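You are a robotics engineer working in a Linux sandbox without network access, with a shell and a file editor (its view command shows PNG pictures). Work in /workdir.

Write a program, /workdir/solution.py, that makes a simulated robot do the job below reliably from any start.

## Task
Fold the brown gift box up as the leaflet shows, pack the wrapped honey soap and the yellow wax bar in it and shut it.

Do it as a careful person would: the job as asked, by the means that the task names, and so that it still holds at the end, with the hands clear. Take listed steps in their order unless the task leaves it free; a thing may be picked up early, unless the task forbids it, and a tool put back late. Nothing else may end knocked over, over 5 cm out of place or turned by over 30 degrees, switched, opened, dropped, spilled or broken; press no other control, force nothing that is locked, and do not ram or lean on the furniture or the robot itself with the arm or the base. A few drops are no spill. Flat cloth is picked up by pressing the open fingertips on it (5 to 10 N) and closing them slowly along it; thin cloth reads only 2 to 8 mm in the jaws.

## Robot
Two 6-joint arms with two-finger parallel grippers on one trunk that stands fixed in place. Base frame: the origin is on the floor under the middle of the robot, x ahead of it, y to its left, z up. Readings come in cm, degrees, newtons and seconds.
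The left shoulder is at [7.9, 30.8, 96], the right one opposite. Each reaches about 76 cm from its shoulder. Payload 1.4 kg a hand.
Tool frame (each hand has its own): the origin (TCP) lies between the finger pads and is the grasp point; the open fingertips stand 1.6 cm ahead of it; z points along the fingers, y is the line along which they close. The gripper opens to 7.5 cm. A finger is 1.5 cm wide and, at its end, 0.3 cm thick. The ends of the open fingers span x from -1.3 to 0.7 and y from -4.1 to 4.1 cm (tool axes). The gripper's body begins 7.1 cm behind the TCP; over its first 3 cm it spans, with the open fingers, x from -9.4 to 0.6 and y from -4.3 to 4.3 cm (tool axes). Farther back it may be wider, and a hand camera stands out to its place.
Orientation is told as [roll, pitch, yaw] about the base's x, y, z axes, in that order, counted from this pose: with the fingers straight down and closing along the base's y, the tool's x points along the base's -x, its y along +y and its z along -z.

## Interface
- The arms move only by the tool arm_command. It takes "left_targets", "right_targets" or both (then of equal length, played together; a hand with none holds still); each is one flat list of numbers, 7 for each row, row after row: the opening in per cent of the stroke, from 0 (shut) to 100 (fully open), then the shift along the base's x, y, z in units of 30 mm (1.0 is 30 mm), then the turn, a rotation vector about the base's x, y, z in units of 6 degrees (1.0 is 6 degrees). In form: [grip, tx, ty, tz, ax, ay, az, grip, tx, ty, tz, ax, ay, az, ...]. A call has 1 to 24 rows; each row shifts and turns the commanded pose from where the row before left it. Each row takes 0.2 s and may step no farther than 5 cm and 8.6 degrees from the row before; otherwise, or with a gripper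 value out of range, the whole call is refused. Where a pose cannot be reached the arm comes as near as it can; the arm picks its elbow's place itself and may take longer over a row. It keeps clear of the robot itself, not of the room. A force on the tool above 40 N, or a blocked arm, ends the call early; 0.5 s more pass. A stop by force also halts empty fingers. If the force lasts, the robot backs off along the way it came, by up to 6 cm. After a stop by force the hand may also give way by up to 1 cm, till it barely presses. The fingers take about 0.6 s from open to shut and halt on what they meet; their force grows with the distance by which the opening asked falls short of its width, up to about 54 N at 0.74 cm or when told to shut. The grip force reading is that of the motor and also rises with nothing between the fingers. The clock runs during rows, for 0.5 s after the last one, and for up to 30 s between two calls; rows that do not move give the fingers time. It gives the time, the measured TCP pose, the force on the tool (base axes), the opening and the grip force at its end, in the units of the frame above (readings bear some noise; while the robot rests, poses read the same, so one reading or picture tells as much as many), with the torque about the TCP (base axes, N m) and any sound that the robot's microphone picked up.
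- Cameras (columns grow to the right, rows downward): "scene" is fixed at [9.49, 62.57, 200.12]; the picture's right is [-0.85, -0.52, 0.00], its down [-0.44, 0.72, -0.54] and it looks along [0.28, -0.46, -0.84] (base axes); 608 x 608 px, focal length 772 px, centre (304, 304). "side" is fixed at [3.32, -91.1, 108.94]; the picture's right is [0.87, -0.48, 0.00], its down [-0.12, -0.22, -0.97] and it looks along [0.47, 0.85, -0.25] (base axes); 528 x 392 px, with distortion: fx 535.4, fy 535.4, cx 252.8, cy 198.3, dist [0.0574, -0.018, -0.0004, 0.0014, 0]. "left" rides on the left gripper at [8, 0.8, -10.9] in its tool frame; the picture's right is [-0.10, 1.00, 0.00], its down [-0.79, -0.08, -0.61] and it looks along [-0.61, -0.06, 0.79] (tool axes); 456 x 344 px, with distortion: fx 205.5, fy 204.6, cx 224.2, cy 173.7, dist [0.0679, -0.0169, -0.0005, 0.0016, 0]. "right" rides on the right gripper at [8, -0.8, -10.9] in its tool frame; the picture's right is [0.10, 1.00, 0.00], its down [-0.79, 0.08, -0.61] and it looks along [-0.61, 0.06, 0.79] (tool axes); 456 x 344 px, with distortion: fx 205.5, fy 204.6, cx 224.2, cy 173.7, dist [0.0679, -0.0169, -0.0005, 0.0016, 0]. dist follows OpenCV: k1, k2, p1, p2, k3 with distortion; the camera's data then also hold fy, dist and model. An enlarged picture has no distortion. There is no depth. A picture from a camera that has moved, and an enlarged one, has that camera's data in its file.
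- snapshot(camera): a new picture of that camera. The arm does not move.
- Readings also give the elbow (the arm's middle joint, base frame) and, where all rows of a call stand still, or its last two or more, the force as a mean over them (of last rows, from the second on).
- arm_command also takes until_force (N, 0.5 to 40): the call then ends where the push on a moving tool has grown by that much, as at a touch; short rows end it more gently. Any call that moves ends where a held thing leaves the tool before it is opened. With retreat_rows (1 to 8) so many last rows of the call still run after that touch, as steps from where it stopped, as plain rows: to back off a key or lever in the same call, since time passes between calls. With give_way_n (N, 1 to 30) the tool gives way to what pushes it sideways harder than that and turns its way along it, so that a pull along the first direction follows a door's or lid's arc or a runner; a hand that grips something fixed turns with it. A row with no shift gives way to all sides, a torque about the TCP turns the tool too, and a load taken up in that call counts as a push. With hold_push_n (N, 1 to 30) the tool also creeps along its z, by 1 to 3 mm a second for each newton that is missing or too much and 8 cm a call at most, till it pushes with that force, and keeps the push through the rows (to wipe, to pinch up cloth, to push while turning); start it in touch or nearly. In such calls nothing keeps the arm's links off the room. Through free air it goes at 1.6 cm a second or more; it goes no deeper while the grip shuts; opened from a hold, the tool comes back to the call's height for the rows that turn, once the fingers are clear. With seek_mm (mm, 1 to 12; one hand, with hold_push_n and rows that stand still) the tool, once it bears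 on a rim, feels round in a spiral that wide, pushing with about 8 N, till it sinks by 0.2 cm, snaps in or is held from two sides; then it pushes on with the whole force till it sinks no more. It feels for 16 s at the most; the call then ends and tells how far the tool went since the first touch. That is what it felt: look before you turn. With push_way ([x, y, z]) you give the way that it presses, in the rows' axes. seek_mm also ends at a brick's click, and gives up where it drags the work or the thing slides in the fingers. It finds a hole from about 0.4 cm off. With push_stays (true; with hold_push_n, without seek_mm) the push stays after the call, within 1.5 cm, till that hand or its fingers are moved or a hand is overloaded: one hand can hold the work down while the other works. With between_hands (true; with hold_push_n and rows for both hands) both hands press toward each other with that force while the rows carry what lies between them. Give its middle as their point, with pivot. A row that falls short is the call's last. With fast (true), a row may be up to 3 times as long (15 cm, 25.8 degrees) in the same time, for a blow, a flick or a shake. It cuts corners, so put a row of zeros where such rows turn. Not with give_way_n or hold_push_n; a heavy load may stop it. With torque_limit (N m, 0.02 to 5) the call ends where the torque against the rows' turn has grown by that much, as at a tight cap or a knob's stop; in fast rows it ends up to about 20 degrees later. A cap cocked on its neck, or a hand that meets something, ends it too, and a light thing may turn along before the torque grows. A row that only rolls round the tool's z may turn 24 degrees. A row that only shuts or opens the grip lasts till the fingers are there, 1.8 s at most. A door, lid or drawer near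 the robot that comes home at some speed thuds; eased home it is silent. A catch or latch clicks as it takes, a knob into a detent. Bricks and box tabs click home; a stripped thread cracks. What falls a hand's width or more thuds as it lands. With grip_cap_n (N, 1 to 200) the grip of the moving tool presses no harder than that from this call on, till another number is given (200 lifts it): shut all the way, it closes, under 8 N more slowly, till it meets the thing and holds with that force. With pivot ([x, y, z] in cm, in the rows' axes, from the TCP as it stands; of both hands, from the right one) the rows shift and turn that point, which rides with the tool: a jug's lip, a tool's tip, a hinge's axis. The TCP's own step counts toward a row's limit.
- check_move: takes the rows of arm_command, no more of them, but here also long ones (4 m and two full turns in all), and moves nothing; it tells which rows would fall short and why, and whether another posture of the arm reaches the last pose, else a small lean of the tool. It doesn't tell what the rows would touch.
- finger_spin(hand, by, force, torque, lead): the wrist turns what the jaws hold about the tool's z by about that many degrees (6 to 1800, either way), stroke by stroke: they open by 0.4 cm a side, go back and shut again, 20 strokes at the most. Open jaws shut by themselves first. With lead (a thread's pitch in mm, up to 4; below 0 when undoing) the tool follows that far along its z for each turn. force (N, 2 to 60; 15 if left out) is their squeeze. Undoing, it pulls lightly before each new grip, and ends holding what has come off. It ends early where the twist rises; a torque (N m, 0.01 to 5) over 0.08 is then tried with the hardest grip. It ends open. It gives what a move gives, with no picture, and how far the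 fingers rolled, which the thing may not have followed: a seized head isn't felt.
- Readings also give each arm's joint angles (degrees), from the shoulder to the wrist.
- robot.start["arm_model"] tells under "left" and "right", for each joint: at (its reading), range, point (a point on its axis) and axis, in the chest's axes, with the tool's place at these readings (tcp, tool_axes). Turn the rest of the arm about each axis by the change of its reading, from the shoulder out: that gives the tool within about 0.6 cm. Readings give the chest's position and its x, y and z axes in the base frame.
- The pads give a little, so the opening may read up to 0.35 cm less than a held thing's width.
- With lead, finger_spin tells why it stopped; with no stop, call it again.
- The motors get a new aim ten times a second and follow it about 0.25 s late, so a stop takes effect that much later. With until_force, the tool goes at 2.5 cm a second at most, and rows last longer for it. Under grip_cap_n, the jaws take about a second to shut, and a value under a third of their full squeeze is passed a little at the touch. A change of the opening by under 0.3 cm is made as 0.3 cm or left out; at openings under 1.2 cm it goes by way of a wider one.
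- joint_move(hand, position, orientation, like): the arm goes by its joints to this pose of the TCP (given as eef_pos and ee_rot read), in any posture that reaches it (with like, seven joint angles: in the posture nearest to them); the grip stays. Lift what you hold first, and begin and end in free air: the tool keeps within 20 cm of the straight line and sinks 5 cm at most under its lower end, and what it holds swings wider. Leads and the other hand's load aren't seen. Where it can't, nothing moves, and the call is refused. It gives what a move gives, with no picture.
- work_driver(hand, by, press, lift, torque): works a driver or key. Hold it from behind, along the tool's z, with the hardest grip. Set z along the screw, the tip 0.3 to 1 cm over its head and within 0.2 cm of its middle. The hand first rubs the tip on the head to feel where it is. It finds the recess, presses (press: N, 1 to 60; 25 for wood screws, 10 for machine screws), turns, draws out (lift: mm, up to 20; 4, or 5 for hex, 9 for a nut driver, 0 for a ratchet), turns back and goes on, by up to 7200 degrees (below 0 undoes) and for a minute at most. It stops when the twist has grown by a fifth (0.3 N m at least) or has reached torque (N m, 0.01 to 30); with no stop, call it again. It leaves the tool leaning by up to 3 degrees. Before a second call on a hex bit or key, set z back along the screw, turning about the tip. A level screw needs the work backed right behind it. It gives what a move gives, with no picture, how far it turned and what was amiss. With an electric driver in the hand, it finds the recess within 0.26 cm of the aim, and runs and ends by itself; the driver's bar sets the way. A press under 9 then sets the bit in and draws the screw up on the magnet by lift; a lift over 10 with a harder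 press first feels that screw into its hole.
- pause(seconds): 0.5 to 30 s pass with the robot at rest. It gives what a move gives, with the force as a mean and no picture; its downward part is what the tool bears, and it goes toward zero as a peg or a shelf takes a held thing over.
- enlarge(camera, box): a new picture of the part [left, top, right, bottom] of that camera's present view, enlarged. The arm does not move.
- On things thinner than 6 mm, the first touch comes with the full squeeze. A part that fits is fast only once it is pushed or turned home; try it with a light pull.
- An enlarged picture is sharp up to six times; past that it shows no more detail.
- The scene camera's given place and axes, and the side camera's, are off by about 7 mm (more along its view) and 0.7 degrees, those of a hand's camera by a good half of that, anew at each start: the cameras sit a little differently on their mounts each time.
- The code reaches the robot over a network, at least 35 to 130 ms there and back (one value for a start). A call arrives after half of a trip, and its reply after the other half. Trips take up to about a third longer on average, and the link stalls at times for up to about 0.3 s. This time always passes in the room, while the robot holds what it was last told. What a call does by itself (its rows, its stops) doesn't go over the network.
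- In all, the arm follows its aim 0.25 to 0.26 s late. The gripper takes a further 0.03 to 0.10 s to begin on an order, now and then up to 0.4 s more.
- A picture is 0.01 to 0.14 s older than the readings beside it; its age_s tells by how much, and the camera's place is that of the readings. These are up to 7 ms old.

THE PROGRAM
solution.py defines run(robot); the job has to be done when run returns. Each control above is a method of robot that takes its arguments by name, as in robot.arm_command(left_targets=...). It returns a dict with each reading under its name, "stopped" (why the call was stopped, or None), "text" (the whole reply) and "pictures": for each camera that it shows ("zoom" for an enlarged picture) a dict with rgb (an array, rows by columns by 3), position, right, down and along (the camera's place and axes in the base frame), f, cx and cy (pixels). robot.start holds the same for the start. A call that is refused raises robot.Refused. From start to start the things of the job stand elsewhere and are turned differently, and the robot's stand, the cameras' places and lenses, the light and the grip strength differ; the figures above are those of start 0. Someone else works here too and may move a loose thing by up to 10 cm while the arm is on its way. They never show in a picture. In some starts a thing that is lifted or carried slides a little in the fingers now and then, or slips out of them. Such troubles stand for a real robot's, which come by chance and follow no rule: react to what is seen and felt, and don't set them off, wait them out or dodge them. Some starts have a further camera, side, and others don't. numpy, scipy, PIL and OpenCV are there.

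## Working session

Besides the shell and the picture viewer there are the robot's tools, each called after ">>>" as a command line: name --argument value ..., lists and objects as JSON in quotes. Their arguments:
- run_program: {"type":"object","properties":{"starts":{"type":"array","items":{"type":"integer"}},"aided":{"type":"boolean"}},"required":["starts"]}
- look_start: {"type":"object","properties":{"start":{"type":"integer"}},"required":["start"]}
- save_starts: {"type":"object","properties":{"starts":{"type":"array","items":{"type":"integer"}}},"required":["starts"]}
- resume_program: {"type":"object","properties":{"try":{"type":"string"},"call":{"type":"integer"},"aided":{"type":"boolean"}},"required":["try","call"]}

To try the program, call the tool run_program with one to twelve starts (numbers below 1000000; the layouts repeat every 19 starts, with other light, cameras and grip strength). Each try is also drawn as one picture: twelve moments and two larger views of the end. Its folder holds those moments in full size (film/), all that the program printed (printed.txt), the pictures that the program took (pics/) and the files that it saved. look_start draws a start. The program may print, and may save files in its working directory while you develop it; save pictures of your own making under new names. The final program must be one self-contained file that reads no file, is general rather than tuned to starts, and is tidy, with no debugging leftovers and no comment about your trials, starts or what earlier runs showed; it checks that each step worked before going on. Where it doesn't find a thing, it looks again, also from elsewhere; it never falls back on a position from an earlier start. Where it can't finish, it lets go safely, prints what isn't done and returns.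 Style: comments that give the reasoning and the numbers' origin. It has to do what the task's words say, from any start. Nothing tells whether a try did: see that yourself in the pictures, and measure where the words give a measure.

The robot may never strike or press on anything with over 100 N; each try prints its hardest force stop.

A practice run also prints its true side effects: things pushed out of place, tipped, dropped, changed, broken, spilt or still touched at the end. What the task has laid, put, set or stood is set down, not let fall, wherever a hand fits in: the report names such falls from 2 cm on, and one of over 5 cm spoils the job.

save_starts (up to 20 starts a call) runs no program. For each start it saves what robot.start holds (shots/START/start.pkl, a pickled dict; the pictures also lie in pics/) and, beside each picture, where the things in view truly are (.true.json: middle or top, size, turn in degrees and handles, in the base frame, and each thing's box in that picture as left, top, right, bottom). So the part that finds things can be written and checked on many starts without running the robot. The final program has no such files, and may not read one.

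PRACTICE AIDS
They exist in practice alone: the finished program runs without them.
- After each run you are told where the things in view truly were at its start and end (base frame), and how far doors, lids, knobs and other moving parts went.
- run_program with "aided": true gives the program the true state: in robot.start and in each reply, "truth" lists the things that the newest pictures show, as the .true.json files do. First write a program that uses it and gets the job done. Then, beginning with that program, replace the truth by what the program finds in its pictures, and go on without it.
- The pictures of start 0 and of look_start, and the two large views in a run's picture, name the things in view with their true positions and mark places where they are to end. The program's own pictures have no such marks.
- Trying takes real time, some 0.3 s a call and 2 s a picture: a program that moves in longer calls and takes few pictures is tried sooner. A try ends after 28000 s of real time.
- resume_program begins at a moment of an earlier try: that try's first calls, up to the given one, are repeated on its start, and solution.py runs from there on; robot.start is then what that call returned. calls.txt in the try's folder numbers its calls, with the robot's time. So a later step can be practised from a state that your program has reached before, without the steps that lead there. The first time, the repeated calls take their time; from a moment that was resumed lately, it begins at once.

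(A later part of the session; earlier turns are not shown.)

```bash
cd /workdir && cat fin/40_vision.py fin/50_survey.py
```

```text
# ======================================================================================
# Seeing. The card is found by laying its model's outline onto the edges in pictures.
# ======================================================================================

# Colour is taken as (log R/G, log R/B), which hardly changes with the light's strength.
# Against the green cloth the card reads (0.34, 0.44), the pale wall and the leaflet about
# (0.2, 0.2), the soap's wrapper (0.3, 0.6) and the wax (0.5, 1.3).
CARD_TINT = np.array([0.34, 0.44])

Outline = namedtuple("Outline", "panel point out free")


class Picture:
    """An undistorted picture, where it was taken from, and what its pixels look like."""

    def __init__(self, camera, data, locate, errors):
        self.camera, self.f, self.centre = camera, data["f"], np.array([data["cx"], data["cy"]])
        self.locate, self.eye, self.slope = locate, locate(errors), None
        self.rgb, self.truth = data["rgb"], data.get("truth")  #DEV
        # A little blur and a floor of 6 grey levels keep the grain out of dark parts.
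        logs = np.log(cv2.GaussianBlur(data["rgb"].astype(np.float32), (0, 0), 0.7) + 6)
        self.tint = logs[..., :1] - logs[..., 1:]
        self.light = logs[..., 1]
        self.clear = np.ones(self.light.shape, np.uint8)    # 0 where the robot is in the way

    def cloth_tint(self):
        """The cloth's colour. Cloth and card fill most of the table before the robot, so look
        for two common colours that differ as these two do."""
        spots = block(np.arange(24, 60), np.arange(-40, 40), (TABLE,))
        spots = spots[(self.sample(self.clear, spots) > 0.99) & (self.sample(self.light, spots) > 4)]
        tints = np.stack([self.sample(self.tint[..., i], spots) for i in (0, 1)], axis=1)

        def near(red):
            return tints[np.abs(tints[:, 0] - red) < 0.06]

        red = max(np.arange(-0.6, 0.2, 0.02),
                  key=lambda r: len(near(r)) ** 0.5 + 0.8 * len(near(r + CARD_TINT[0])) ** 0.5)
        return np.median(np.r_[near(red), near(red + CARD_TINT[0]) - CARD_TINT], axis=0)

    def balance(self, cloth):
        """Take out the camera's colour cast; card is then > 0, anything else < 0."""
        self.tint = self.tint - cloth.astype(np.float32)
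        self.card = np.clip(((self.tint - (0.17, 0.3)) / 0.1).min(axis=2), -1, 1)

    def pixels(self, points):
        local = (points - self.eye[:3, 3]) @ self.eye[:3, :3]
        return self.centre - 0.5 + self.f * local[..., :2] / np.maximum(local[..., 2:], 0.01)

    def sample(self, image, points):
        """The image's values where it shows these points; 0 outside the picture."""
        pixels = self.pixels(points)
        return map_coordinates(image, [pixels[..., 1], pixels[..., 0]], order=1, output=float)

    def hide(self, points):
        """Mark a convex part of the robot as in the way."""
        points = points[(points - self.eye[:3, 3]) @ self.eye[:3, 2] > 1]
        if len(points) > 2:
            cv2.fillConvexPoly(self.clear, cv2.convexHull(self.pixels(points).astype(np.int32)), 0)

    def outline(self, frames, whole=False):
        """The card's visible contour: free (nothing of it behind) or in front of itself."""
        eye, rotations = self.eye[:3, 3], frames[RIM_PANEL, :3, :3]
        point = np.einsum("nij,nj->ni", rotations, RIM_POINT) + frames[RIM_PANEL, :3, 3]
        outward, face = np.einsum("nij,nj->ni", rotations, RIM_OUT), rotations[:, :, 2]
        along, ray = np.cross(face, outward), point - eye
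        out = unit(np.cross(ray, along))
        out *= np.sign((out * outward).sum(axis=1))[:, None]
        # Of the cut edge's two sides, the one that lies farther out makes the contour.
        point = point + face * CARD / 2 * np.sign((out * face).sum(axis=1))[:, None]
        keep = (whole | (self.sample(self.clear, point) > 0.99)) & (norm(np.cross(unit(ray), along)) > 0.3)
        ray, past = ray[keep], (point + 0.25 * out)[keep] - eye
        hidden_by = (1 - first_hit(frames, eye, ray)) * norm(ray)
        behind = first_hit(frames, eye, past)
        # Card beyond a crease lies in much the same plane; that makes no contour.
        drop = ((np.minimum(behind, 9)[:, None] * past - ray) * face[keep]).sum(axis=1)
        free = np.isinf(behind)
        seen = (hidden_by < 0.4) & (free | (((behind - 1) * norm(ray) > 1.2) & (np.abs(drop) > 0.5)))
        keep[keep] = seen
        return Outline(RIM_PANEL[keep], point[keep], out[keep], free[seen])

    def crossings(self, outline, reach):
        """How far out of each contour point the nearest fitting edge lies (inf: none)."""
        step = max(0.05, reach / 25)
        wide = max(1, round(0.2 / step))
        count = int(reach / step) + wide + 1
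        offsets = np.arange(-count, count + 1) * step
        points = outline.point[:, None] + offsets[:, None] * outline.out[:, None]
        card, light, clear = (self.sample(image, points)
                              for image in (self.card, self.light, self.clear))

        def beside(values, by):
            return values[:, wide + by:values.shape[1] - wide - 1 + by]

        # A free edge is where card colour ends.
        inner, outer = beside(card, 0), beside(card, 1)
        ends = ((inner > 0) & (outer <= 0) & (beside(card, -wide) > 0)
                & (beside(card, wide + 1) < -0.3))
        # Card before card shows only as a step in brightness, of 15 % at least.
        jump = np.abs(beside(light, wide) - beside(light, 1 - wide))
        steps = ((jump > 0.15) & (jump >= np.roll(jump, 1, axis=1))
                 & (jump > np.roll(jump, -1, axis=1)) & (beside(card, wide + 1) > 0))
        free = outline.free[:, None]
        where = offsets[wide:-wide - 1] + step * np.where(
            free, inner / np.maximum(inner - outer, 1e-6), 0.5)
        found = np.where(free, ends, steps) & (beside(clear, -wide) * beside(clear, wide + 1) > 0.99)
        where = np.where(found, where, np.inf)
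        return where[np.arange(len(where)), np.abs(where).argmin(axis=1)]

    def agreement(self, shape):
        """For each contour point: its panel, whether it is free, whether an edge is there."""
        outline = self.outline(panel_frames(shape))
        return outline.panel, outline.free, np.abs(self.crossings(outline, 0.35)) < 0.35

    def equations(self, shape, reach, ignored):
        """Misses between model and picture (cm), their weights, and how they change with the
        shape and with a nudge of the camera."""
        frames = panel_frames(shape)
        outline = self.outline(frames)
        miss = self.crossings(outline, reach)
        found = np.isfinite(miss) & ~ignored[outline.panel]
        point, out = outline.point[found], outline.out[found]

        def turning(centre):
            return np.radians(np.cross(point - centre, out))

        by_fold = np.stack([turning(apply(frame, panel.point)) @ (frame[:3, :3] @ panel.axis)
                            for frame, panel in zip(frames, PANELS.values())], axis=1)
        by_shape = np.c_[out[:, :2], turning(np.r_[shape[:2], 0])[:, 2],
                         by_fold * CARRIED_BY[outline.panel[found]]]
        by_camera = -np.c_[out, turning(self.eye[:3, 3])]
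        return miss[found], np.where(outline.free[found], 1, 0.3), by_shape, by_camera


def slopes(function, at):
    """How a vector changes with each of its function's arguments."""
    return np.stack([(function(at + step) - function(at)) / 0.01 for step in 0.01 * np.eye(len(at))],
                    axis=1)


def slide_outline(pictures, shape, reach, turn, step):
    """The shape, shifted and turned on a grid to where its outline best parts card from cloth."""
    shifts = block(*[np.arange(-reach, reach + 0.1, step)] * 2, (0,))
    turns = np.arange(-turn, turn + 0.1, 3 * step)
    scores, middle = np.zeros((len(turns), len(shifts))), np.r_[shape[:2], 0]
    for picture in pictures:
        outline = picture.outline(panel_frames(shape), whole=True)
        point, out = (a[outline.free][::3] for a in (outline.point, outline.out))
        for score, deg in zip(scores, turns):
            inner, outer = (picture.sample(picture.card * picture.clear, shifts[:, None]
                                           + apply(about(middle, Z, deg), point + by * out))
                            for by in (-0.7 * step, 0.7 * step))
            score += (inner - outer).sum(axis=1)
    i, j = np.unravel_index(scores.argmax(), scores.shape)
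    return np.r_[shape[:2] + shifts[j, :2], shape[2] + turns[i], shape[3:]]


class Eyes:
    """A Kalman filter over the card's shape and the errors of both arms and the scene camera.
    While the card lies flat it is the target on which all of these are measured."""

    SHAPE = slice(0, 20)
    ERRORS = {"scene": slice(20, 26), "left": slice(26, 48), "right": slice(48, 70)}
    NO_PANEL = np.zeros(len(PANELS), bool)

    def __init__(self, hands):
        self.hands, self.cloth, self.sway = hands, {}, 0
        self.cameras = hands.robot.start["pictures"]
        # The blank lies flat somewhere within the arms' reach.
        self.mean = np.r_[42, np.zeros(25), ARM_ERRORS, ARM_ERRORS]
        self.covariance = np.diag(np.r_[30, 30, 180, [0.05] * 17, [0.8] * 6, ARM_SPREAD, ARM_SPREAD] ** 2)

    @property
    def shape(self):
        return self.mean[self.SHAPE]

    @property
    def box(self):
        return on_table(*self.mean[:3])

    def angle(self, name):
        return self.mean[3 + INDEX[name]]

    def robot_parts(self, camera):
        """Convex parts that cover the robot as far as it can stand in this camera's view."""
        cube = block(*[(-4, 4)] * 3)
        parts = [block((-15, 14), (-50, 50), (84, 91))] if camera == "scene" else []
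        for arm in self.hands.arms:
            tool, hand = self.hands.where(arm), hand_parts(self.hands.gap(arm))
            if arm.name == camera:
                parts += [apply(tool, part) for part in hand[:3]]
                continue
            bones = np.r_[arm.chain(arm.read_joints(self.hands.reading))[1][1:5], [apply(tool, (-4.4, 0, -11))]]
            parts += [apply(tool, part) for part in hand]
            parts += [np.r_[a + cube, b + cube] for a, b in zip(bones, bones[1:])]
        return parts

    def shoot(self, camera, middle=None, half=30):
        """Take a picture; the scene camera is zoomed to half cm around a middle. Enlarged
        pictures come without distortion, so the hands' cameras are 'enlarged' in full."""
        known = self.cameras[camera]
        size = np.array(known["rgb"].shape[1::-1])
        if camera == "scene":
            middle = apply(self.box, (0, 4, 4)) if middle is None else middle
            local = apply(inverse(camera_pose(known)), middle)
            centre = np.array([known["cx"], known["cy"]]) + known["f"] * local[:2] / local[2]
            radius = min(half * known["f"] / local[2], size.min() / 2)
            corner = np.clip(centre - radius, 0, size - 2 * radius)
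            frame = np.r_[corner, corner + 2 * radius]

            def locate(errors):
                return nudged(camera_pose(known), errors)
        else:
            arm, frame = getattr(self.hands, camera), np.r_[0, 0, size]
            tool = arm.locator(self.hands.reading)

            def locate(errors):
                return tool(errors) @ nudged(arm.camera, errors[12:18])

        reply = self.hands.call("enlarge", camera=camera, box=[int(n) for n in frame])
        reply["pictures"]["zoom"]["truth"] = reply.get("truth")  #DEV
        picture = Picture(camera, reply["pictures"]["zoom"], locate, self.mean[self.ERRORS[camera]])
        for part in self.robot_parts(camera):
            picture.hide(part)
        if camera not in self.cloth:
            self.cloth[camera] = picture.cloth_tint()
        picture.balance(self.cloth[camera])
        return picture

    def accept(self, mean, covariance):
        self.mean, self.covariance = mean, covariance
        for arm in self.hands.arms:
            arm.errors = mean[self.ERRORS[arm.name]]
            arm.aim = arm.aim._replace(pose=arm.model(arm.aim.joints, arm.errors))

    def fit(self, pictures, shape, reaches, covariance, ignored=NO_PANEL):
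        """The filter's update, begun from a shape; each round looks for edges less far (cm).
        Each picture also gets six unknowns of its own for the joints' play."""
        count = len(self.mean)
        prior = np.r_[self.mean, np.zeros(6 * len(pictures))]
        play = np.concatenate([PLAY / (20 if p.camera == "scene" else 1) for p in pictures])
        known = np.diag(np.r_[np.zeros(count), play ** -2])
        known[:count, :count] = np.linalg.inv(covariance)
        state = np.r_[shape, prior[len(shape):]]
        links = []
        for i, picture in enumerate(pictures):
            columns = self.ERRORS[picture.camera]
            link = np.zeros((columns.stop - columns.start, len(state)))
            link[:, columns], link[:6, count + 6 * i:count + 6 * i + 6] = np.eye(len(link)), np.eye(6)
            links.append(link)
            if picture.slope is None:
                picture.slope = slopes(lambda e: difference(picture.locate(e), picture.eye), link @ state)
        for reach in reaches:
            rows = []
            for picture, link in zip(pictures, links):
                picture.eye = picture.locate(link @ state)
                miss, weight, by_shape, by_camera = picture.equations(state[self.SHAPE], reach, ignored)
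                slope = by_camera @ picture.slope @ link
                slope[:, self.SHAPE] = by_shape
                rows.append((miss, weight, slope))
            miss, weight, slope = map(np.concatenate, zip(*rows))
            step = np.zeros(len(state))
            for _ in range(4):      # weigh down the edges that belong to something else
                trust = weight / (1 + ((slope @ step - miss) / (0.35 * reach)) ** 2) ** 2
                trust /= (0.1 + 0.3 * reach) ** 2
                information = known + slope.T @ (slope * trust[:, None])
                step = np.linalg.solve(information, slope.T @ (trust * miss) + known @ (prior - state))
            state = state + step
        for picture, link in zip(pictures, links):
            picture.eye = picture.locate(link @ state)
        return state[:count], np.linalg.inv(information)[:count, :count]

    @staticmethod
    def scan(pictures, shape, name, angles):
        """The angle of one crease at which most of the contour lies on edges."""
        def score(angle):
            trial, total = shape.copy(), 0
            trial[3 + INDEX[name]] = angle
            for picture in pictures:
                _, free, found = picture.agreement(trial)
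                total += np.sum(np.where(free, 1, 0.5) * (found - 0.45))
            return total
        return max(angles, key=score)

    def absorb(self, pictures, moved=0.5, folds=None):
        """Update the card's shape from pictures, after it may have moved by about so many cm
        and the creases in folds may have gone to any angle within their (low, high).
        Tells whether the model fits them; if not, nothing is changed."""
        folds = folds or {}
        loose = [INDEX[name] for name in folds]
        ignored = CARRIED_BY[:, loose].any(axis=1)
        for search in (None, (12, 36, 1.5), (27, 180, 3))[2 * (moved > 20):]:
            shape, slack = self.shape.copy(), np.zeros(len(self.mean))
            slack[:3] = np.array([1, 1, 3]) * (search[0] if search else moved)
            slack[self.SHAPE][3:] = self.sway
            slack[self.SHAPE][3:][loose] = 40
            covariance = self.covariance + np.diag(slack ** 2)
            for name, (low, high) in folds.items():
                shape[3 + INDEX[name]] = np.clip(self.angle(name), low, high)
            if search:
                shape = slide_outline(pictures, shape, *search)
            shape = self.fit(pictures, shape, (3.5, 3, 2.5, 2, 1.5, 1, 0.7)[0 if search or moved > 1 else 3:],
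                             covariance, ignored)[0][self.SHAPE]
            for name, (low, high) in folds.items():
                # Steps that move the farthest edge by about half a centimetre.
                step = {"back": 1.5, "floor": 1.5, "lid": 2}.get(name, 4)
                shape[3 + INDEX[name]] = self.scan(pictures, shape, name, np.arange(low, high + 1, step))
            mean, covariance = self.fit(pictures, shape, (1, 0.7, 0.5, 0.35, 0.3), covariance)
            _, free, found = map(np.concatenate, zip(*(p.agreement(mean[self.SHAPE]) for p in pictures)))
            dev_fit(self, pictures, mean, covariance, found[free], folds)  #DEV
            if found[free].sum() > 40 and found[free].mean() > 0.55:
                self.accept(mean, covariance)
                return True
        return False

    def look(self, moved=0.5, folds=None, cameras=("left", "right", "scene")):
        """Measure the card anew from where the hands are."""
        pictures = [self.shoot(camera) for camera in cameras]
        if not self.absorb(pictures, moved, folds):
            raise Trouble("the box is not to be seen as expected")
        return pictures

    def measure_fingertips(self, arm, pictures):
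        """Tie a hand's camera to its open fingertips. They are what stays dark in all of its
        pictures; their ends lie at x = 0.6, y = +-3.9, z = 1.55 in the tool frame."""
        view = pictures[0]
        light = np.percentile([p.light for p in pictures], 70, axis=0)
        columns = self.ERRORS[arm.name]

        def expected(errors):
            local = apply(inverse(nudged(arm.camera, errors[12:18])), block((0.6,), (-3.9, 3.9), (1.55,)))
            return (view.centre - 0.5 + view.f * local[:, :2] / local[:, 2:]).ravel()

        seen = []
        for x, y in expected(self.mean[columns]).reshape(2, 2).astype(int):
            window = light[y - 14:y + 22, x - 14:x + 15]
            dark = window < np.log(np.exp([np.percentile(window, 5), np.median(window[:5])]).mean())
            top = np.argmax(dark.sum(axis=1) >= 2)
            seen += [x - 14 + np.nonzero(dark[top:top + 4])[1].mean(), y - 14 + top - 0.5]
        slope = np.zeros((4, len(self.mean)))
        slope[:, columns] = slopes(expected, self.mean[columns])
        miss = seen - expected(self.mean[columns])
        spread = np.linalg.inv(slope @ self.covariance @ slope.T + 0.7 ** 2 * np.eye(4))   # 0.7 px of error
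        log("tips", arm.name, miss, miss @ spread @ miss)  #DEV
        if miss @ spread @ miss < 25:
            gain = self.covariance @ slope.T @ spread
            self.accept(self.mean + gain @ miss, self.covariance - gain @ slope @ self.covariance)

    def begin_folding(self):
        """A folded box is a worse target than the flat blank: keep the errors as they are now,
        and let creases sway by a few degrees from one look to the next."""
        self.covariance = np.diag(np.r_[np.ones(20), np.full(50, 1e-6)])
        self.sway = np.r_[0.3, np.full(len(PANELS) - 1, 4.0)]


# ======================================================================================
# The survey: measure the arms' errors on the flat blank and map the table.
# ======================================================================================

# Poses of the left hand, mirrored for the right: the fingertips' x, y and height, the lean
# toward its own side, the lean back toward the robot, and the fins' turn from straight ahead
# toward the middle. They differ enough in every joint to tell the errors apart.
OVERVIEW = (36, 26, 19, 20, 5, 20)
SURVEY = ((34, 14, 17, 10, 10, 45), (36, 5, 14, 20, 0, 0), (33, 3, 12, 5, -5, -40),
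          (42, 0, 13, 12, 30, 0), (41, 10, 12, 50, 5, -10), (38, 18, 11, 64, 0, 5),
          (34, 16, 13, 35, 0, 60), (32, 10, 14, 15, 10, 95), (44, 18, 15, 25, 30, 30),
          (33, 36, 17, 0, 0, 70), (45, 32, 19, 5, 25, 0))


def leaning(arm, side=0, back=0, turn=0):
    return rot(X, -arm.side * side) @ rot(Y, -back) @ rot(Z, -arm.side * turn) @ DOWN


def hand_pose(arm, x, y, height, *lean):
    return tool_at(np.array([x, arm.side * y, TABLE + height]), leaning(arm, *lean))


def park(hands, *arms):
    """Out of the way at its own side, with the camera on the middle of the table."""
    for arm in arms:
        hands.travel(arm, To(hand_pose(arm, *OVERVIEW), force=ZERO, point=TIP))


def survey(hands, eyes):
    """Find the blank, calibrate on it, and return the pictures that were taken."""
    park(hands, *hands.arms)
    pictures = [eyes.shoot(camera, np.array([45, 0, TABLE]), 60) for camera in eyes.ERRORS]
    found = eyes.absorb(pictures, moved=30)
    for arm in hands.arms:
        own, used = [], 0
        for place in SURVEY:
            hands.travel(arm, hand_pose(arm, *place))
            own.append(eyes.shoot(arm.name))
            if eyes.absorb(own[-1:], moved=0.01 if found else 30):
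                found, used = True, used + 1
        if used < 6:
            raise Trouble("the flat blank was not found")
        eyes.measure_fingertips(arm, own)
        pictures += own + [eyes.shoot("scene", np.array([45, 0, TABLE]), 60)]
        eyes.absorb([eyes.shoot("scene")], moved=0.01)
        park(hands, arm)
    for picture in pictures:
        picture.eye = picture.locate(eyes.mean[eyes.ERRORS[picture.camera]])
    return pictures
```

```bash
cd /workdir && cat dev.py V.py && cat exp/ops.py
```

```text
import pickle, time, traceback, types, sys
def log(*a):
    s=' '.join(' '.join('%.1f'%k for k in x) if isinstance(x,np.ndarray) else '%.2f'%x if isinstance(x,float) else str(x) for x in a)
    with open('log.txt','a') as f: f.write(s+'\n')
DEV=types.SimpleNamespace(n=0,k=0,eyes=None,truth=np.zeros(20),bars={},t0=time.process_time())
TN={'front wall':'front','back wall':'back','lid':'lid','tuck flap':'tuck'}
for s_ in ('left ','right '): TN.update({s_+a:s_+b for a,b in (('front ear','front ear'),('back ear','back ear'),('outer wall','outer'),('wall top','top'),('inner wall','inner'),('lid wing','wing'))})
SHORT={n:(n if ' ' not in n else n[0].upper()+''.join(w[:2] for w in n.split()[1:])) for n in PANELS}
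def truth_shape(tr,shape):
    seen=set()
    for t in tr or []:
        if t['name']=='brown gift box': shape[:3]=*t['centre'][:2],t['yaw']; shape[3]=t['tilt']; seen.add('box')
        elif t['name'][15:] in TN and 'now' in t: shape[3+INDEX[TN[t['name'][15:]]]]=t['now']; seen.add(TN[t['name'][15:]])
        elif t['name'][0] in 'wy': DEV.bars[t['name']]=np.array([*t['centre'],t['yaw'],t['tilt']])
    return seen
def dev_call(h,control,r):
    DEV.n+=1
    if control in('arm_command','pause'):
        extra=[l for l in r['text'].split('\n') if not l.startswith(('t:','left_','right_','chest','left joints','right joints','stops so far','truth'))]
        if extra: log('  >>',DEV.n,' | '.join(extra)[:200])
def dev_lag(h,a):
    B=DEV.eyes.box; l=B[:3,:3].T@h.lag(a)
    if norm(l)>.7: log('  lag',DEV.n,a.name[0],apply(inverse(B),apply(a.aim.pose,a.aim.point)),'|',l)
def draw(p,shape,label=''):
    im=p.rgb.copy(); im[p.clear==0]=im[p.clear==0]//4*3+np.array([0,0,40],np.uint8); o=p.outline(panel_frames(shape)); m=np.abs(p.crossings(o,.35))<.35
    for q,f,k in zip(p.pixels(o.point),o.free,m): cv2.circle(im,(int(round(q[0])),int(round(q[1]))),1,(0,255,0) if k and f else (0,255,255) if k else (255,0,0) if f else (255,0,255),-1)
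    cv2.putText(im,label,(3,16),0,.55,(255,255,0),2); return im
def keep(name,im): cv2.imwrite('%s.jpg'%name,im[...,::-1],[cv2.IMWRITE_JPEG_QUALITY,85])
def row_of(ims): return np.hstack([cv2.resize(i,(int(i.shape[1]*347/i.shape[0]),347),interpolation=cv2.INTER_AREA) for i in ims])
def dev_fit(eyes,pictures,mean,cov,found,folds):
    DEV.eyes=eyes; DEV.k+=1; seen=set()
    for p in pictures: seen|=truth_shape(p.truth,DEV.truth)
    t=DEV.truth; s='fit%d c%d %s q%.2f/%d box %.1f %.1f %.0f'%(DEV.k,DEV.n,''.join(p.camera[0] for p in pictures),found.mean() if len(found) else 0,len(found),mean[0],mean[1],wrap(mean[2]))
    if 'box' in seen: s+=' (err %.1f %.1f %.0f%s)'%(mean[0]-t[0],mean[1]-t[1],wrap(mean[2]-t[2]),' tilt %d'%t[3] if t[3] else '')
    for n,i in INDEX.items():
        if n in folds or abs(mean[3+i]-eyes.mean[3+i])>5 or (n in seen and abs(mean[3+i]-t[3+i])>5): s+=' %s=%.0f'%(SHORT[n],mean[3+i])+('[%.0f]'%t[3+i] if n in seen else '')
    log(s); keep('fit%03d'%DEV.k,row_of([draw(p,mean[:20],'%d %s'%(DEV.k,p.camera)) for p in pictures]))
def peek(job,name):
    ps=[job.eyes.shoot(c) for c in ('left','right','scene')]; seen=set()
    for p in ps: seen|=truth_shape(p.truth,DEV.truth)
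    keep('peek%04d_%s'%(DEV.n,name),row_of([p.rgb for p in ps])); t=DEV.truth
    log('PEEK',name,DEV.n,t[:4],' '.join('%s=%.0f'%(SHORT[n],t[3+i]) for n,i in INDEX.items() if n in seen and abs(t[3+i])>2))
class _P(pickle.Pickler):
    def persistent_id(s,o):
        if type(o).__name__=='Robot' or getattr(o,'is_robot',0) is True: return 'robot'
        if isinstance(o,type) and globals().get(o.__name__) is o: return 'class '+o.__name__
def mark(job,name):
    with open('state_%s.pkl'%name,'wb') as f: _P(f).dump((job,DEV.n,DEV.k,DEV.truth))
    log('MARK',name,'call',DEV.n,'t',job.hands.reading['t'],'cpu %.0f'%(time.process_time()-DEV.t0))
def restore(robot,path):
    class U(pickle.Unpickler):
        def persistent_load(s,i): return robot if i=='robot' else globals()[i[6:]]
    job,DEV.n,DEV.k,DEV.truth=U(open('/workdir/runs/'+path,'rb')).load(); DEV.eyes=job.eyes; return job
def guarded(f):
    def run(robot):
        try: f(robot)
        except Exception: log(traceback.format_exc()[-900:])
        log('END calls',DEV.n,'cpu %.0f'%(time.process_time()-DEV.t0))
    return run
import glob,pickle,json,time,os
from PIL import Image
for f in sorted(glob.glob('/workdir/fin/*.py'))+['/workdir/dev.py']: exec(compile(open(f).read(),f,'exec'))
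np.set_printoptions(precision=2,suppress=True,linewidth=170)
def rundir(run='last'): return sorted(glob.glob('/workdir/runs/*'))[-1] if run=='last' else sorted(glob.glob('/workdir/runs/%s*'%run))[-1]
def tile(T,cols,S=None):
    if S: T=[cv2.resize(t,(S,int(t.shape[0]*S/t.shape[1])),interpolation=cv2.INTER_AREA) for t in T]
    h=max(t.shape[0] for t in T); w=max(t.shape[1] for t in T); W=np.zeros((h*((len(T)+cols-1)//cols),w*cols,3),np.uint8)
    for i,t in enumerate(T): W[i//cols*h:i//cols*h+t.shape[0],i%cols*w:i%cols*w+t.shape[1]]=t
    Image.fromarray(W).save('/workdir/pics/sheet.png')
def shot(s): return pickle.load(open('/workdir/shots/%d/start.pkl'%s,'rb'))
def shot_truth(s):
    tr={}
    for f in glob.glob(f'/workdir/shots/{s}/pics/*.true.json'):
        for t in json.load(open(f))['things']: tr[t['name']]=t
    return tr
def sense(b,camera='scene'):
    c=b.snap(None,camera); note(b,c); log('sense',state(b)); b.B=box_frame(*b.tb['centre'][:2],b.tb['yaw'])
class Crease:
    """working frame at a crease: e outward, w up, t along the crease (away from the robot)"""
    def __init__(s,B,origin,out):
        s.o=ap(B,[*origin,0]); s.e=B[:3,:3]@[*out,0]; t=np.cross(Z,s.e); s.t=t*np.sign(t[0]); s.y=np.sign(np.cross(-Z,-s.t)@s.e)
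    def pad(s,gap): return np.array([0.05,s.y*gap/2,1.6])
    def pose(s,e,w,lean,t=0,gap=0,back=0,swing=0):
        """gap>0: the outer finger's pad tip is at (e,w); gap<0: the inner finger's"""
        k=np.radians(lean); R=rot(Z,swing*np.sign(np.cross(s.e,-s.t)[2]))@axes(-np.sin(k)*s.e-np.cos(k)*Z,-s.t)@rot(Y,-back)
        return at(s.o+e*s.e+w*Z+t*s.t,R,s.pad(gap))
    def arc(s,a,r,lean,**k): return s.pose(*pol((0,T/2),a,r),lean,**k)
    def normal(s,a): return -np.sin(np.radians(a))*s.e+np.cos(np.radians(a))*Z

def yaw_of(B): return np.degrees(np.arctan2(B[1,0],B[0,0]))
def natural(a,p,lean=0):
    """fingertip at p, fin along the arm, leaning back toward the shoulder"""
    d=np.array(p)-[6,30*a.side,0]; return at(p,rot(Z,np.degrees(np.arctan2(d[1],d[0]))*.6)@rot(Y,-lean)@DOWN)
def reaches(a,poses,margin=4):
    q=np.array([-25*a.side,25,75,40,90,-25*a.side]); m=99
    for M in poses:
        q,ok=a.ik(M[:3,3],M[:3,:3],q); m=min(m,(q-a.lim[:,0]).min(),(a.lim[:,1]-q).min()) if ok else -1
        if m<margin: return 0
    return m
def slide(b,a,path,press,mu,w):
    """fingertip along path (poses at height 0), pressing"""
    up=lambda M,h:shifted(M,h*Z)
    b.move(a,[To(up(path[0],8),0,at=TIP),up(path[0],w+.9)]); b.move(a,[up(path[0],w),To(force=-press*Z)],step=.4)
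    tips=[ap(M,TIP) for M in path]
    b.move(a,[To(up(M,w),force=press*(mu*unit(q-p)-Z)) for M,p,q in zip(path[1:],tips,tips[1:])],step=1.5); log(tell(b,'slid',a))
    M=a.where(b.r); b.move(a,[To(M,force=-press*Z),To(force=O3),up(M,1),up(M,8)])
def turn_blank(b,deg):
    c=np.array([0,5.7,0]); best=None
    for m in (1,-1):
        for p,n in (((19.5,-4.95),(0,1)),((19.5,4.95),(0,-1)),((7.77,24.3),(-1,0)),((13.63,18),(-1,0)),((14.02,-8),(-1,0))):
            p=np.array([m*p[0],p[1],0]); n=np.array([m*n[0],n[1],0.]); w=np.cross(p-c,n)[2]/13.6**2
            if w*deg<0: continue
            pivot=c+np.cross(Z,n)/w; k=int(abs(deg)/8)+1
            pts=[ap(b.B,p-2*n)]+[ap(b.B@about(pivot,Z,deg*i/k),p-.5*n) for i in range(k+1)]
            for a in (b.L,b.R):
                path=[natural(a,q,10) for q in pts]
                if min(q[0] for q in pts)>25 and reaches(a,path) and (best is None or abs(w)>best[0]): best=abs(w),a,path
    slide(b,best[1],best[2],3,.8,0); return best[1]
def shift_blank(b,a,spot,d):
    p=ap(b.B,[*spot,0]); k=int(np.linalg.norm(d)/3)+1
    slide(b,a,[natural(a,p+np.array([*d,0])*i/k,10) for i in range(k+1)],6,.7,T)
def park(b,a): b.move(a,[natural(a,(33,a.side*30,92),10)])
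def prelift(b,a,c,length,t=0,tilt=22,press=19,squeeze=14):
    e=length+.4-7.5; P=lambda w,lean,gap=7.5:c.pose(e,w,lean,t,-gap)
    b.move(a,[To(P(7,3),7.5,at=c.pad(-7.5)),P(1,3)],step=2.5); b.trim(a,n=1)
    b.move(a,[P(T,3),To(force=-6*Z)],step=.4); level(b,a,T); b.move(a,[To(force=-press*Z)])
    b.move(a,[To(gap=g) for g in (7.1,6.7,6.3,5.5,0,0,0)],grip_cap_n=squeeze); w=b.r[a.h+'_gripper_width']; log(tell(b,'shut',a))
    b.move(a,[To(P(T,-tilt,w+.4),at=c.pad(-w))],deg=4); cam(b,'pre',a)
    b.move(a,[To(gap=7.5,force=-6*Z),To(force=O3),To()],grip_cap_n=200); b.move(a,[P(1,-tilt),P(6,-tilt)],step=2); cam(b,'set',a)
def hold(b,a,P,press=18,flat=True):
    b.move(a,[To(P(8),0,at=TIP),P(1.2)],step=2.5); b.move(a,[P(T+.1),To(force=-6*Z)],step=.4); flat and level(b,a,T); b.move(a,[To(force=-press*Z)])
def let_go(b,*arms):
    jobs=[]
    for a in arms: a.bias=np.zeros(6); M=a.where(b.r); jobs+=[a,[To(M,force=a.force*[0,0,.5]),To(force=O3)]]
    b.move(*jobs)
def rub_up(b,a,c,length,t,top,push,lean=8,g=3,moment=36):
    P=lambda e,w,k=0:c.pose(e,w,lean-k,t,g)
    b.move(a,[To(P(length+.8,5),g,at=c.pad(g)),P(length+.8,1)]); b.move(a,[P(length+.8,0),To(force=-5*Z)],step=.4); level(b,a,0)
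    b.move(a,[To(P(length,0),force=-6*Z-4*c.e),To(P(length-.5,0),force=-8*Z-(push+2)*c.e)],step=.4); log(tell(b,'touch',a))
    sweep(b,a,[To(P(*pol((0,0),k,length-.6),k),force=-push*c.normal(k-90)+min(k/12,1)*moment/length*c.normal(k)) for k in np.linspace(0,top,7)[1:]],'rub',step=.8); a.bias*=0
    b.move(a,[To(P(*pol((0,0),top,length),top),force=O3),P(length+1.5,length*np.sin(np.radians(top)))]); cam(b,'set',a)
def on_flap(c,a,r,lean,moment,t=0,gap=0,steer=False):
    """fingertip on the outer face of a flap at angle a"""
    n=c.normal(a); beta=np.clip(155-a,0,22)*np.clip((a-90)/30,0,1)*steer; F=moment/r/np.cos(np.radians(beta))*c.normal(a+beta)
    off=T/2+(0 if gap else .3*abs(np.cos(np.radians(a-90+lean))))
    return To(shifted(c.arc(a,r,lean,t=t,gap=gap),-off*n+.03*F),gap,F,c.pad(gap))
def lowest(b,a):
    M=a.where(b.r); g=b.r[a.h+'_gripper_width']/2
    return min(ap(M,[x,y,1.6])[2] for x in (-.55,.7) for y in (-g-.3,g+.3))-TABLE
def level(b,a,w):
    d=w-(lowest(b,a)-.02*a.force[2]); a.off=a.off+d*Z; a.goal=shifted(a.goal,d*Z); log('level',a.h,d,a.off)
def scoop(b,a,c,length,t,g=0,depth=1.2,lean=45,h=.45):
    P=lambda e,w:c.pose(e,w,lean,t,g)
    b.move(a,[To(P(length+1.2,5),g,at=c.pad(g)),P(length+1.2,1.3)]); b.move(a,[P(length+1.2,h)],step=.4); b.trim(a)
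    b.move(a,[P(length-.3,h),To(P(length-depth,h+.15),force=-1.5*c.e)],step=.4); cam(b,'under',a)

def steer(b,a,gain=.7):
    a.bias=a.bias+gain*np.linalg.solve(a.jac(a.q)[1],diff(a.goal,a.where(b.r)))
def sweep(b,a,wps,name,also=None,each=2,step=.6,gain=.7):
    for i in range(0,len(wps),each):
        b.move(a,wps[i:i+each],step=step); steer(b,a,gain)
        if name: cam(b,name+str(i),a,also=also)
def unload(b,a,c,top,lean,moment,t=0,r=5):
    a.bias*=0; b.move(a,[on_flap(c,k,r,lean,moment*max(0,k-top*.58)/(top*.42),t) for k in np.linspace(top,top*.45,6)],step=.8)
def back_wall(b,K,F):
    k=Crease(b.B,(0,5.4),(0,1))
    for i in range(2): prelift(b,K,Crease(b.B,(0,22.16),(0,1)),5.78,0,tilt=22+8*i); sense(b,K.h)
    k=Crease(b.B,(0,5.4),(0,1)); hold(b,F,lambda w:k.pose(-8.8,w,-52),18)
    scoop(b,K,k,22.5,0,depth=1.3,h=.5)
    b.move(K,[To(k.arc(a,r,l),force=1.3*k.normal(a)) for a,r,l in ((8,20.5,55),(20,19.8,62),(35,19.5,62),(50,19.5,62),(65,19.5,62),(80,19,62))],step=1.2); cam(b,'b80',K,also=F); assert b.ang['back']>50
    b.move(K,[on_flap(k,a,r,62,24) for a,r in ((80,15),(78,10),(78,7),(78,5))],step=1); cam(b,'slid',K,also=F)
    sweep(b,K,[on_flap(k,a,5,l,m) for a,l,m in ((85,60,24),(95,60,24),(107,55,24),(118,50,24),(128,45,24),(135,40,24),(139,40,26),(141,40,30))],'b',F); b.peek('b140')
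    b.call('pause',seconds=25); unload(b,K,k,140,52,24); b.move(K,[To(k.pose(9,9,50),force=O3)]); cam(b,'back',K)
    let_go(b,F); b.move(F,[k.pose(-10,3,-52),k.pose(-20,8,-45)])
def front_wall(b,F,K):
    c=Crease(b.B,(0,-5.4),(0,-1)); k=Crease(b.B,(0,5.4),(0,1)); t=-1.8
    b.move(K,[k.pose(11,18,30),k.pose(8,25,25),k.pose(-2,25,20),k.pose(-2,20.5,20)])
    b.move(K,[k.arc(65,20.6,20)],step=.5); b.peek('tipped')
    b.move(F,[To(c.pose(8.5,3,50,t),0,O3,TIP),c.pose(8,.9,50,t)],step=1.5); b.move(F,[c.pose(5,.9,50,t)],step=.6); cam(b,'under',F)
    b.move(K,[k.pose(2,20.5,20)],step=.6); b.move(K,[k.pose(-2,17,15,2.2)])
    hold(b,K,lambda w:k.pose(-4.8+w*.3,w,18,2.2),22,False); cam(b,'held',K)
    sweep(b,F,[on_flap(c,a,5,l,m,t) for a,l,m in [(a,52,26 if a<30 else 19) for a in range(20,126,15)]+[(132,52,19),(136,52,20),(139,52,22),(141,52,26)]],'f',K); b.peek('f140')
    b.call('pause',seconds=25); unload(b,F,c,140,52,18,t); b.move(F,[To(c.pose(7,8,45),force=O3)]); cam(b,'front',F)
    let_go(b,K); b.move(K,[k.pose(-4,8,15,2.2),k.pose(-6,14,10)])
def swing_box(b,K,goal):
    c=Crease(b.B,(0,-5.4),(0,-1)); t=-3*np.sign(c.t@(goal[:3,1]))*0+3; P=lambda w:c.pose(.5,w,0,t)
    b.move(K,[To(P(10),4,O3,TIP),P(3.5)],step=1.5); b.move(K,[To(gap=0),To(),To()],grip_cap_n=20); log(tell(b,'pinch',K))
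    G=inv(b.B)@K.goal; b.move(K,[shifted(blend(b.B,goal,k)@G,.3*Z) for k in np.linspace(0,1,13)],step=1.5,deg=5); b.trim(K); log(tell(b,'swung',K))
    b.move(K,[To(gap=4),To(),To()],grip_cap_n=200); b.move(K,[shifted(K.goal,9*Z)])
def side_frame(b,a):
    s=np.sign(b.B[1,0])*a.side; return Crease(b.B,(9.33*s,0),(s,0)),'R' if s>0 else 'L'
def ear(b,a,sg,wall,top=3.3):
    c,name=side_frame(b,a); lean,swing=(62,30) if sg>0 else (58,3); w=1.9
    P=lambda e,d,w=w,a=86:c.pose(e,w,lean,sg*(5.4+w/np.tan(np.radians(a))-d),swing=swing)
    n=lambda k:-sg*np.cos(np.radians(k))*c.t-np.sin(np.radians(k))*c.e
    out=-2-4*np.cos(np.radians(wall))
    b.move(a,[To(P(9,out,7),0,O3,TIP),P(7,out),P(3,out)],step=2)
    sweep(b,a,[To(P(3,0),force=1.5*n(0)),To(P(3,1.5),force=2*n(20)),To(P(2,2.9),force=2*n(45)),To(P(0,3.1),force=2.3*n(80)),To(P(-2,3.1),force=2.3*n(100)),To(P(-top,3.1),force=2.3*n(110))],'ear%s%+d_'%(name,sg))
    b.call('pause',seconds=20); a.bias*=0
    b.move(a,[To(P(0,3.1),force=O3),P(4,3.1),P(8,3,4)],step=1); cam(b,'set%s%+d'%(name,sg),a)
def hold_floor(b,a,press=18,e=-6.5):
    c,_=side_frame(b,a); hold(b,a,lambda w:c.pose(e+.4*w,w,22,-2.6,back=8),press)
def leave_floor(b,a):
    c,_=side_frame(b,a); let_go(b,a); b.move(a,[c.pose(-4,9,22,-2.6,back=8),c.pose(6,12,30,-2.6,back=8)])
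def right_back(b,a):
    c,_=side_frame(b,a); P=lambda e,k:c.pose(e,12.5*np.sin(np.radians(k)),62,5.4+12.5*np.cos(np.radians(k))+.8,swing=10)
    b.move(a,[To(P(14,75),0,O3,TIP),P(9,58),P(2.8,58)],step=2); b.move(a,[P(2.8,k) for k in (70,80,93)],step=.7); cam(b,'righted',a); b.move(a,[P(2.8,75),P(8,75)],step=1); cam(b,'rset',a)
def pinch_front(b,a,wall=87,e=-4.4):
    c,_=side_frame(b,a); s=c.e@b.B[:3,0]; k=np.radians(25)
    R=rot(b.B[:3,0],90-wall)@axes(-np.sin(k)*c.e-np.cos(k)*Z,c.e)
    p=ap(b.B,[-e*s,-5.4-3.6*np.cos(np.radians(wall)),3.7]); M=at(p,R)
    b.move(a,[To(shifted(M,7*Z-.7*c.t),4,O3,TIP),shifted(M,-.4*c.t)],step=1.5); b.trim(a,n=1); b.move(a,[To(M,2)]); b.grip(a,0); log(tell(b,'pinch',a)); return M
def raise_side(b,a,o):
    c,name=side_frame(b,a); t=-3.2; M=pinch_front(b,o)
    b.move(o,[about(ap(b.B,[0,5.5,0]),b.B[:3,0],-12)@M],step=.5,deg=3)
    P=lambda e,w:c.pose(e,w,50,t)
    b.move(a,[To(P(16,5),0,O3,TIP),P(15.5,.8)],step=1.5); b.move(a,[P(11.3,.8)],step=.8); cam(b,'under',a)
    b.move(o,[M,To(force=-12*Z)],step=.5,deg=3); sense(b,a.h); c,name=side_frame(b,a)
    sweep(b,a,[To(P(*pol((0,.1),k,11.2)),force=1.3*c.normal(k)) for k in (15,35,55,75,90)],None); a.bias*=0
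    b.move(a,[To(P(*pol((0,.1),k,11.2)),force=O3) for k in (70,50,35)]+[P(15,6),P(15,13)],step=1.5); cam(b,'raised',a)
def roll_side(b,a,o,back=18):
    c,name=side_frame(b,a); t=-3.0
    P=lambda e,w,lean=50,g=0:c.pose(e,w,lean,t,-g,back=back*(50-lean)/50)
    b.move(a,[To(P(16,12),0,O3,TIP),P(15,5,58),P(*pol((0,0),32,10.5),58)],step=2)
    sweep(b,a,[To(P(*pol((0,.1),k,11)),force=1.1*c.normal(k)) for k in (55,75,90,98)],None,o)
    def roll(phi,r,lean,slack=None,g=None,f=3.5):
        e,w=pol(pol((0,6.44),min(phi-20,160),.68),phi,r); n=c.normal(phi); e+=.14*np.sin(np.radians(phi))+.3*(phi<180); w-=.14*np.cos(np.radians(phi))
        g=slack-e if g is None else g
        return To(P(e,w,lean,g),g,f*(n if phi<=200 else n[2]*Z),c.pad(-g))
    sweep(b,a,[roll(120,4.5,40,g=2),roll(140,4.5,28,g=4),roll(160,4.3,14,g=6),roll(180,4.2,4,g=6.2)],None,o)
    sweep(b,a,[roll(195,4.1,0,1.0),roll(210,4,0,.6),roll(225,3.9,0,.3),roll(240,3.9,0,.14),roll(252,4,0,.14)],None,o,each=1); cam(b,'die',a,also=o)
    b.move(a,[To(P(-.82,2.6,0,.96),1.6,O3,c.pad(-.96))])
    for i in range(4):
        w=b.grip(a,0); cam(b,'hard%d'%i,a,also=o)
        if w<1.02: break
        b.grip(a,w+.6)
    b.grip(a,0,10)
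    b.move(a,[To(force=-22*Z)]); cam(b,'down',a)
    b.move(a,[To(force=O3)]); b.grip(a,3); a.bias*=0; b.move(a,[P(-1.8,9,0,3)],step=1); cam(b,'off',a)
def unpinch(b,o):
    b.move(o,[To(force=O3)]); b.grip(o,4); o.bias*=0; b.move(o,[shifted(o.goal,8*Z)],step=1.5)
def pack(b,a,name,size,u,lean=30):
    def find(camera):
        it=[t for t in b.snap(None,camera)['truth'] if t['name']==name]; return it and it[0]
    it=find('scene')
    if not it: b.move(a,[natural(a,(32,a.side*25,92),10)]); it=find(a.h)
    goal=b.B@H(rot(Z,90),(u,.3,T)); A=None
    for lean in (30,24,36):
      G=at([0,0,.75],rot(Y,-lean)@DOWN)
      for flip in (0,180):
        C=box_frame(*it['centre'][:2],it['yaw']+flip)@G
        if A is None and b.free(a,[blend(a.goal,shifted(C,8*Z),.5),shifted(C,8*Z),C]): A=C; keep=flip,G
    if A is None: return
    flip,G=keep; log('pick',name,flip)
    b.move(a,[To(shifted(A,8*Z),7.5,O3,TIP)]); it=find(a.h); A=box_frame(*it['centre'][:2],it['yaw']+flip)@G
    b.move(a,[shifted(A,3*Z)]); b.trim(a); b.move(a,[A],step=1); b.trim(a,n=1); w=b.grip(a,0,15); log(tell(b,'picked',a))
    D=goal@G; via=shifted(D,9*Z+b.B[:3,:3]@[np.sign(u)*18,-3,0]); b.move(a,[shifted(A,9*Z),via,shifted(D,9*Z-3*b.B[:3,1]),shifted(D,7.5*Z)],step=2); b.trim(a); cam(b,'over',a)
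    b.move(a,[shifted(D,1*Z)],step=1); b.trim(a,n=1); b.move(a,[D],step=.4); b.grip(a,w+1.2); cam(b,'put',a); a.bias*=0
    b.move(a,[shifted(D,7*Z),shifted(D,9*Z-3*b.B[:3,1]),via],step=1.5)
def lid_frame(b,lid=None,back=None):
    """origin on the lid's crease; x along u, y up the lid, z out of its inner face"""
    ang={**b.ang,**({} if lid is None else {'lid':lid})}; return b.B@fold(ang)['lid']@H(p=(0,11.69,T/2))
def wing_pose(b,a,om,lean=72,r=3.9,s=4.7,lid=None):
    c,_=side_frame(b,a); Lf=lid_frame(b,lid); sg=np.sign(c.e@Lf[:3,0]); k=np.radians(om)
    n=ap(H(Lf[:3,:3]),[-sg*np.sin(k),0,np.cos(k)]); p=ap(Lf,[sg*(8.17+r*np.cos(k)),s,r*np.sin(k)])-.4*n
    sw=np.interp(om,[0,60,130],[0,10,30]); e=np.cos(np.radians(sw))*c.e-np.sin(np.radians(sw))*c.t; L=np.radians(lean)
    return at(p,axes(-np.sin(L)*e-np.cos(L)*Z,e)),n
def tuck_pose(b,a,tau,lid=0,L=42,u=4.8,rho=4.3):
    c,_=side_frame(b,a); Lf=lid_frame(b,lid); sg=np.sign(c.e@Lf[:3,0]); k=np.radians(tau); L=np.radians(L)
    d=Lf[:3,:3]@[0,np.cos(k),np.sin(k)]; return at(ap(Lf,[sg*u,10.47,0])+rho*d,axes(-np.sin(L)*c.e-np.cos(L)*d,c.e))
def shut_pose(b,a,lid,tau,lean,side,u=2.5,rho=3.2):
    c,_=side_frame(b,a); Lf=lid_frame(b,lid); sg=np.sign(c.e@Lf[:3,0]); k=np.radians(tau)
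    d=Lf[:3,:3]@[0,np.cos(k),np.sin(k)]; n=Lf[:3,:3]@[0,-np.sin(k),np.cos(k)]; s=np.radians(side)
    R=rot(b.B[:3,0],lean)@axes(-np.sin(s)*c.e-np.cos(s)*Z,c.e)
    return at(ap(Lf,[sg*u,10.47,0])+rho*d-.4*n,R),n,d
def backstop_pose(b,a,d=0,u=2):
    c,_=side_frame(b,a); return c.pose(u-9.33,5.2,55,6.35+d,swing=-5)
def wing(b,a,top=168):
    P=lambda om,f=0,**k:(lambda M,n:To(M,0,f*n,TIP))(*wing_pose(b,a,om,**k)); c,_=side_frame(b,a)
    M=wing_pose(b,a,-25)[0]; b.move(a,[To(shifted(M,8*c.e+4*Z),0,O3,TIP),shifted(M,4*c.e),M],step=2)
    b.trim(a,n=1); sweep(b,a,[P(k,3.5 if k<50 else 3) for k in (5,25,45,65,85,105,125,145,top)],'wing'+a.h[0],each=1,step=.8,gain=.5)
    b.call('pause',seconds=20); a.bias*=0
    b.move(a,[P(k,f) for k,f in ((150,2.5),(130,1.6),(110,.8),(90,0),(65,0))],step=.8); b.move(a,[shifted(a.goal,6*c.e+3*Z)]); cam(b,'wset'+a.h[0],a)
def tuck(b,a,top=88,pull=-6):
    c,_=side_frame(b,a); t0,l0=b.ang['tuck'],b.ang['lid']; M=tuck_pose(b,a,t0,l0)
    b.move(a,[To(shifted(M,-7*M[:3,2]+3*c.e),4,O3,TIP),shifted(M,-4*M[:3,2]),M],step=2); b.trim(a,n=1); b.grip(a,0,30); cam(b,'tpinch',a)
    for k in (.33,.66,1): b.move(a,[tuck_pose(b,a,t0+(top-t0)*j,l0+(pull-l0)*j) for j in (k-.22,k-.11,k)],step=1,deg=5); cam(b,'tuck%.1f'%k,a)
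    b.call('pause',seconds=10)
    b.move(a,[tuck_pose(b,a,top*k,pull*j) for k,j in ((.9,.7),(.75,.3),(.62,0))],step=1,deg=5); b.grip(a,3); a.bias*=0
    b.move(a,[shifted(a.goal,-5*a.goal[:3,2]),shifted(a.goal,-5*a.goal[:3,2]+6*c.e)],step=1.5); cam(b,'tset',a)
def cage(b,a,lid,tau,rho,lean,fn=0,fl=0,off=0,wide=0,side=22):
    """near fingertip on the tuck's outer face, far one on the lid's"""
    c,_=side_frame(b,a); Lf=lid_frame(b,lid); k=np.radians(tau); s=np.radians(side)
    d=Lf[:3,:3]@[0,np.cos(k),np.sin(k)]; n=Lf[:3,:3]@[0,-np.sin(k),np.cos(k)]; m=Lf[:3,2]
    R=rot(b.B[:3,0],lean)@axes(-np.sin(s)*c.e-np.cos(s)*Z,c.e); sg=np.sign(R[:3,1]@c.t); y=sg*R[:3,1]
    p=ap(Lf,[0,10.47,0])+rho*d-(.14+.25*abs(n[2])+off)*n
    g=min(7.5,((p-Lf[:3,3])@m+.14+.25*abs(m[2]))/max(-y@m,.01)+wide); P=np.array([.05,-sg*g/2,1.6])
    return To(at(p,R,P),g,fn*n+fl*m,P)
def shut(b,a,o):
    c,_=side_frame(b,o); M=backstop_pose(b,o,2,1)
    b.move(o,[To(shifted(M,14*c.e+8*Z),0,O3,TIP),shifted(M,8*c.e+2*Z),M],step=2); b.move(o,[backstop_pose(b,o,-.2,1)],step=.6); b.trim(o,n=1); cam(b,'stop',o)
    t0,l0=b.ang['tuck'],b.ang['lid']; C=lambda *p,**k:cage(b,a,*p,**k)
    w=C(l0,t0,4.8,5,off=1,wide=9); b.move(a,[To(shifted(w.pose,4*Z+10*side_frame(b,a)[0].e),7.5,O3,w.at),shifted(w.pose,3*Z),w],step=2); b.trim(a,n=1)
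    sweep(b,a,[C(l0+5,60,4.8,5,1.3,wide=9),C(l0+8,72,4.8,5,2.5,wide=9),C(l0+9,85,4.7,5,3.5,wide=9),C(l0+9,98,4.5,3,4,wide=3),C(l0+10,110,4.2,0,4.3,wide=.5)],'fold',o,each=1,gain=.5); b.mark('folded')
    b.move(o,[To(force=-1.5*c.t)])
    sweep(b,a,[C(l,t,r,k,3.5,f) for l,t,r,k,f in ((22,112,4,0,1.5),(35,112,3.7,3,2),(46,112,3.5,7,2.5),(55,112,3.3,10,2.5),(62,112,3.1,12,3),(68,109,2.8,14,3),(73,104,2.2,14,3))],'shut',o,each=1,gain=.7)
    def Q(lid,s,f,off=0):
        P=a.at*[1,0,1]-np.sign(a.at[1])*3.75*Y; Lf=lid_frame(b,lid); return To(at(ap(Lf,[0,s,-.39-off]),a.goal[:3,:3],P),7.5,f*Lf[:3,2],P)
    b.move(o,[To(force=O3)]); sweep(b,a,[Q(74,6,4),Q(79,7,5),Q(85,7.5,5),Q(91,7.5,7)],'press',o,each=1,gain=.5); up=Q(88,8.5,0); far=Q(80,8.5,0,3)
    b.call('pause',seconds=25); a.bias*=0; b.move(a,[To(force=O3),shifted(a.goal,7*Z)],step=.6); cam(b,'done',a)
    b.move(o,[M,shifted(M,8*c.e+2*Z),shifted(M,14*c.e+8*Z)],step=2)
```

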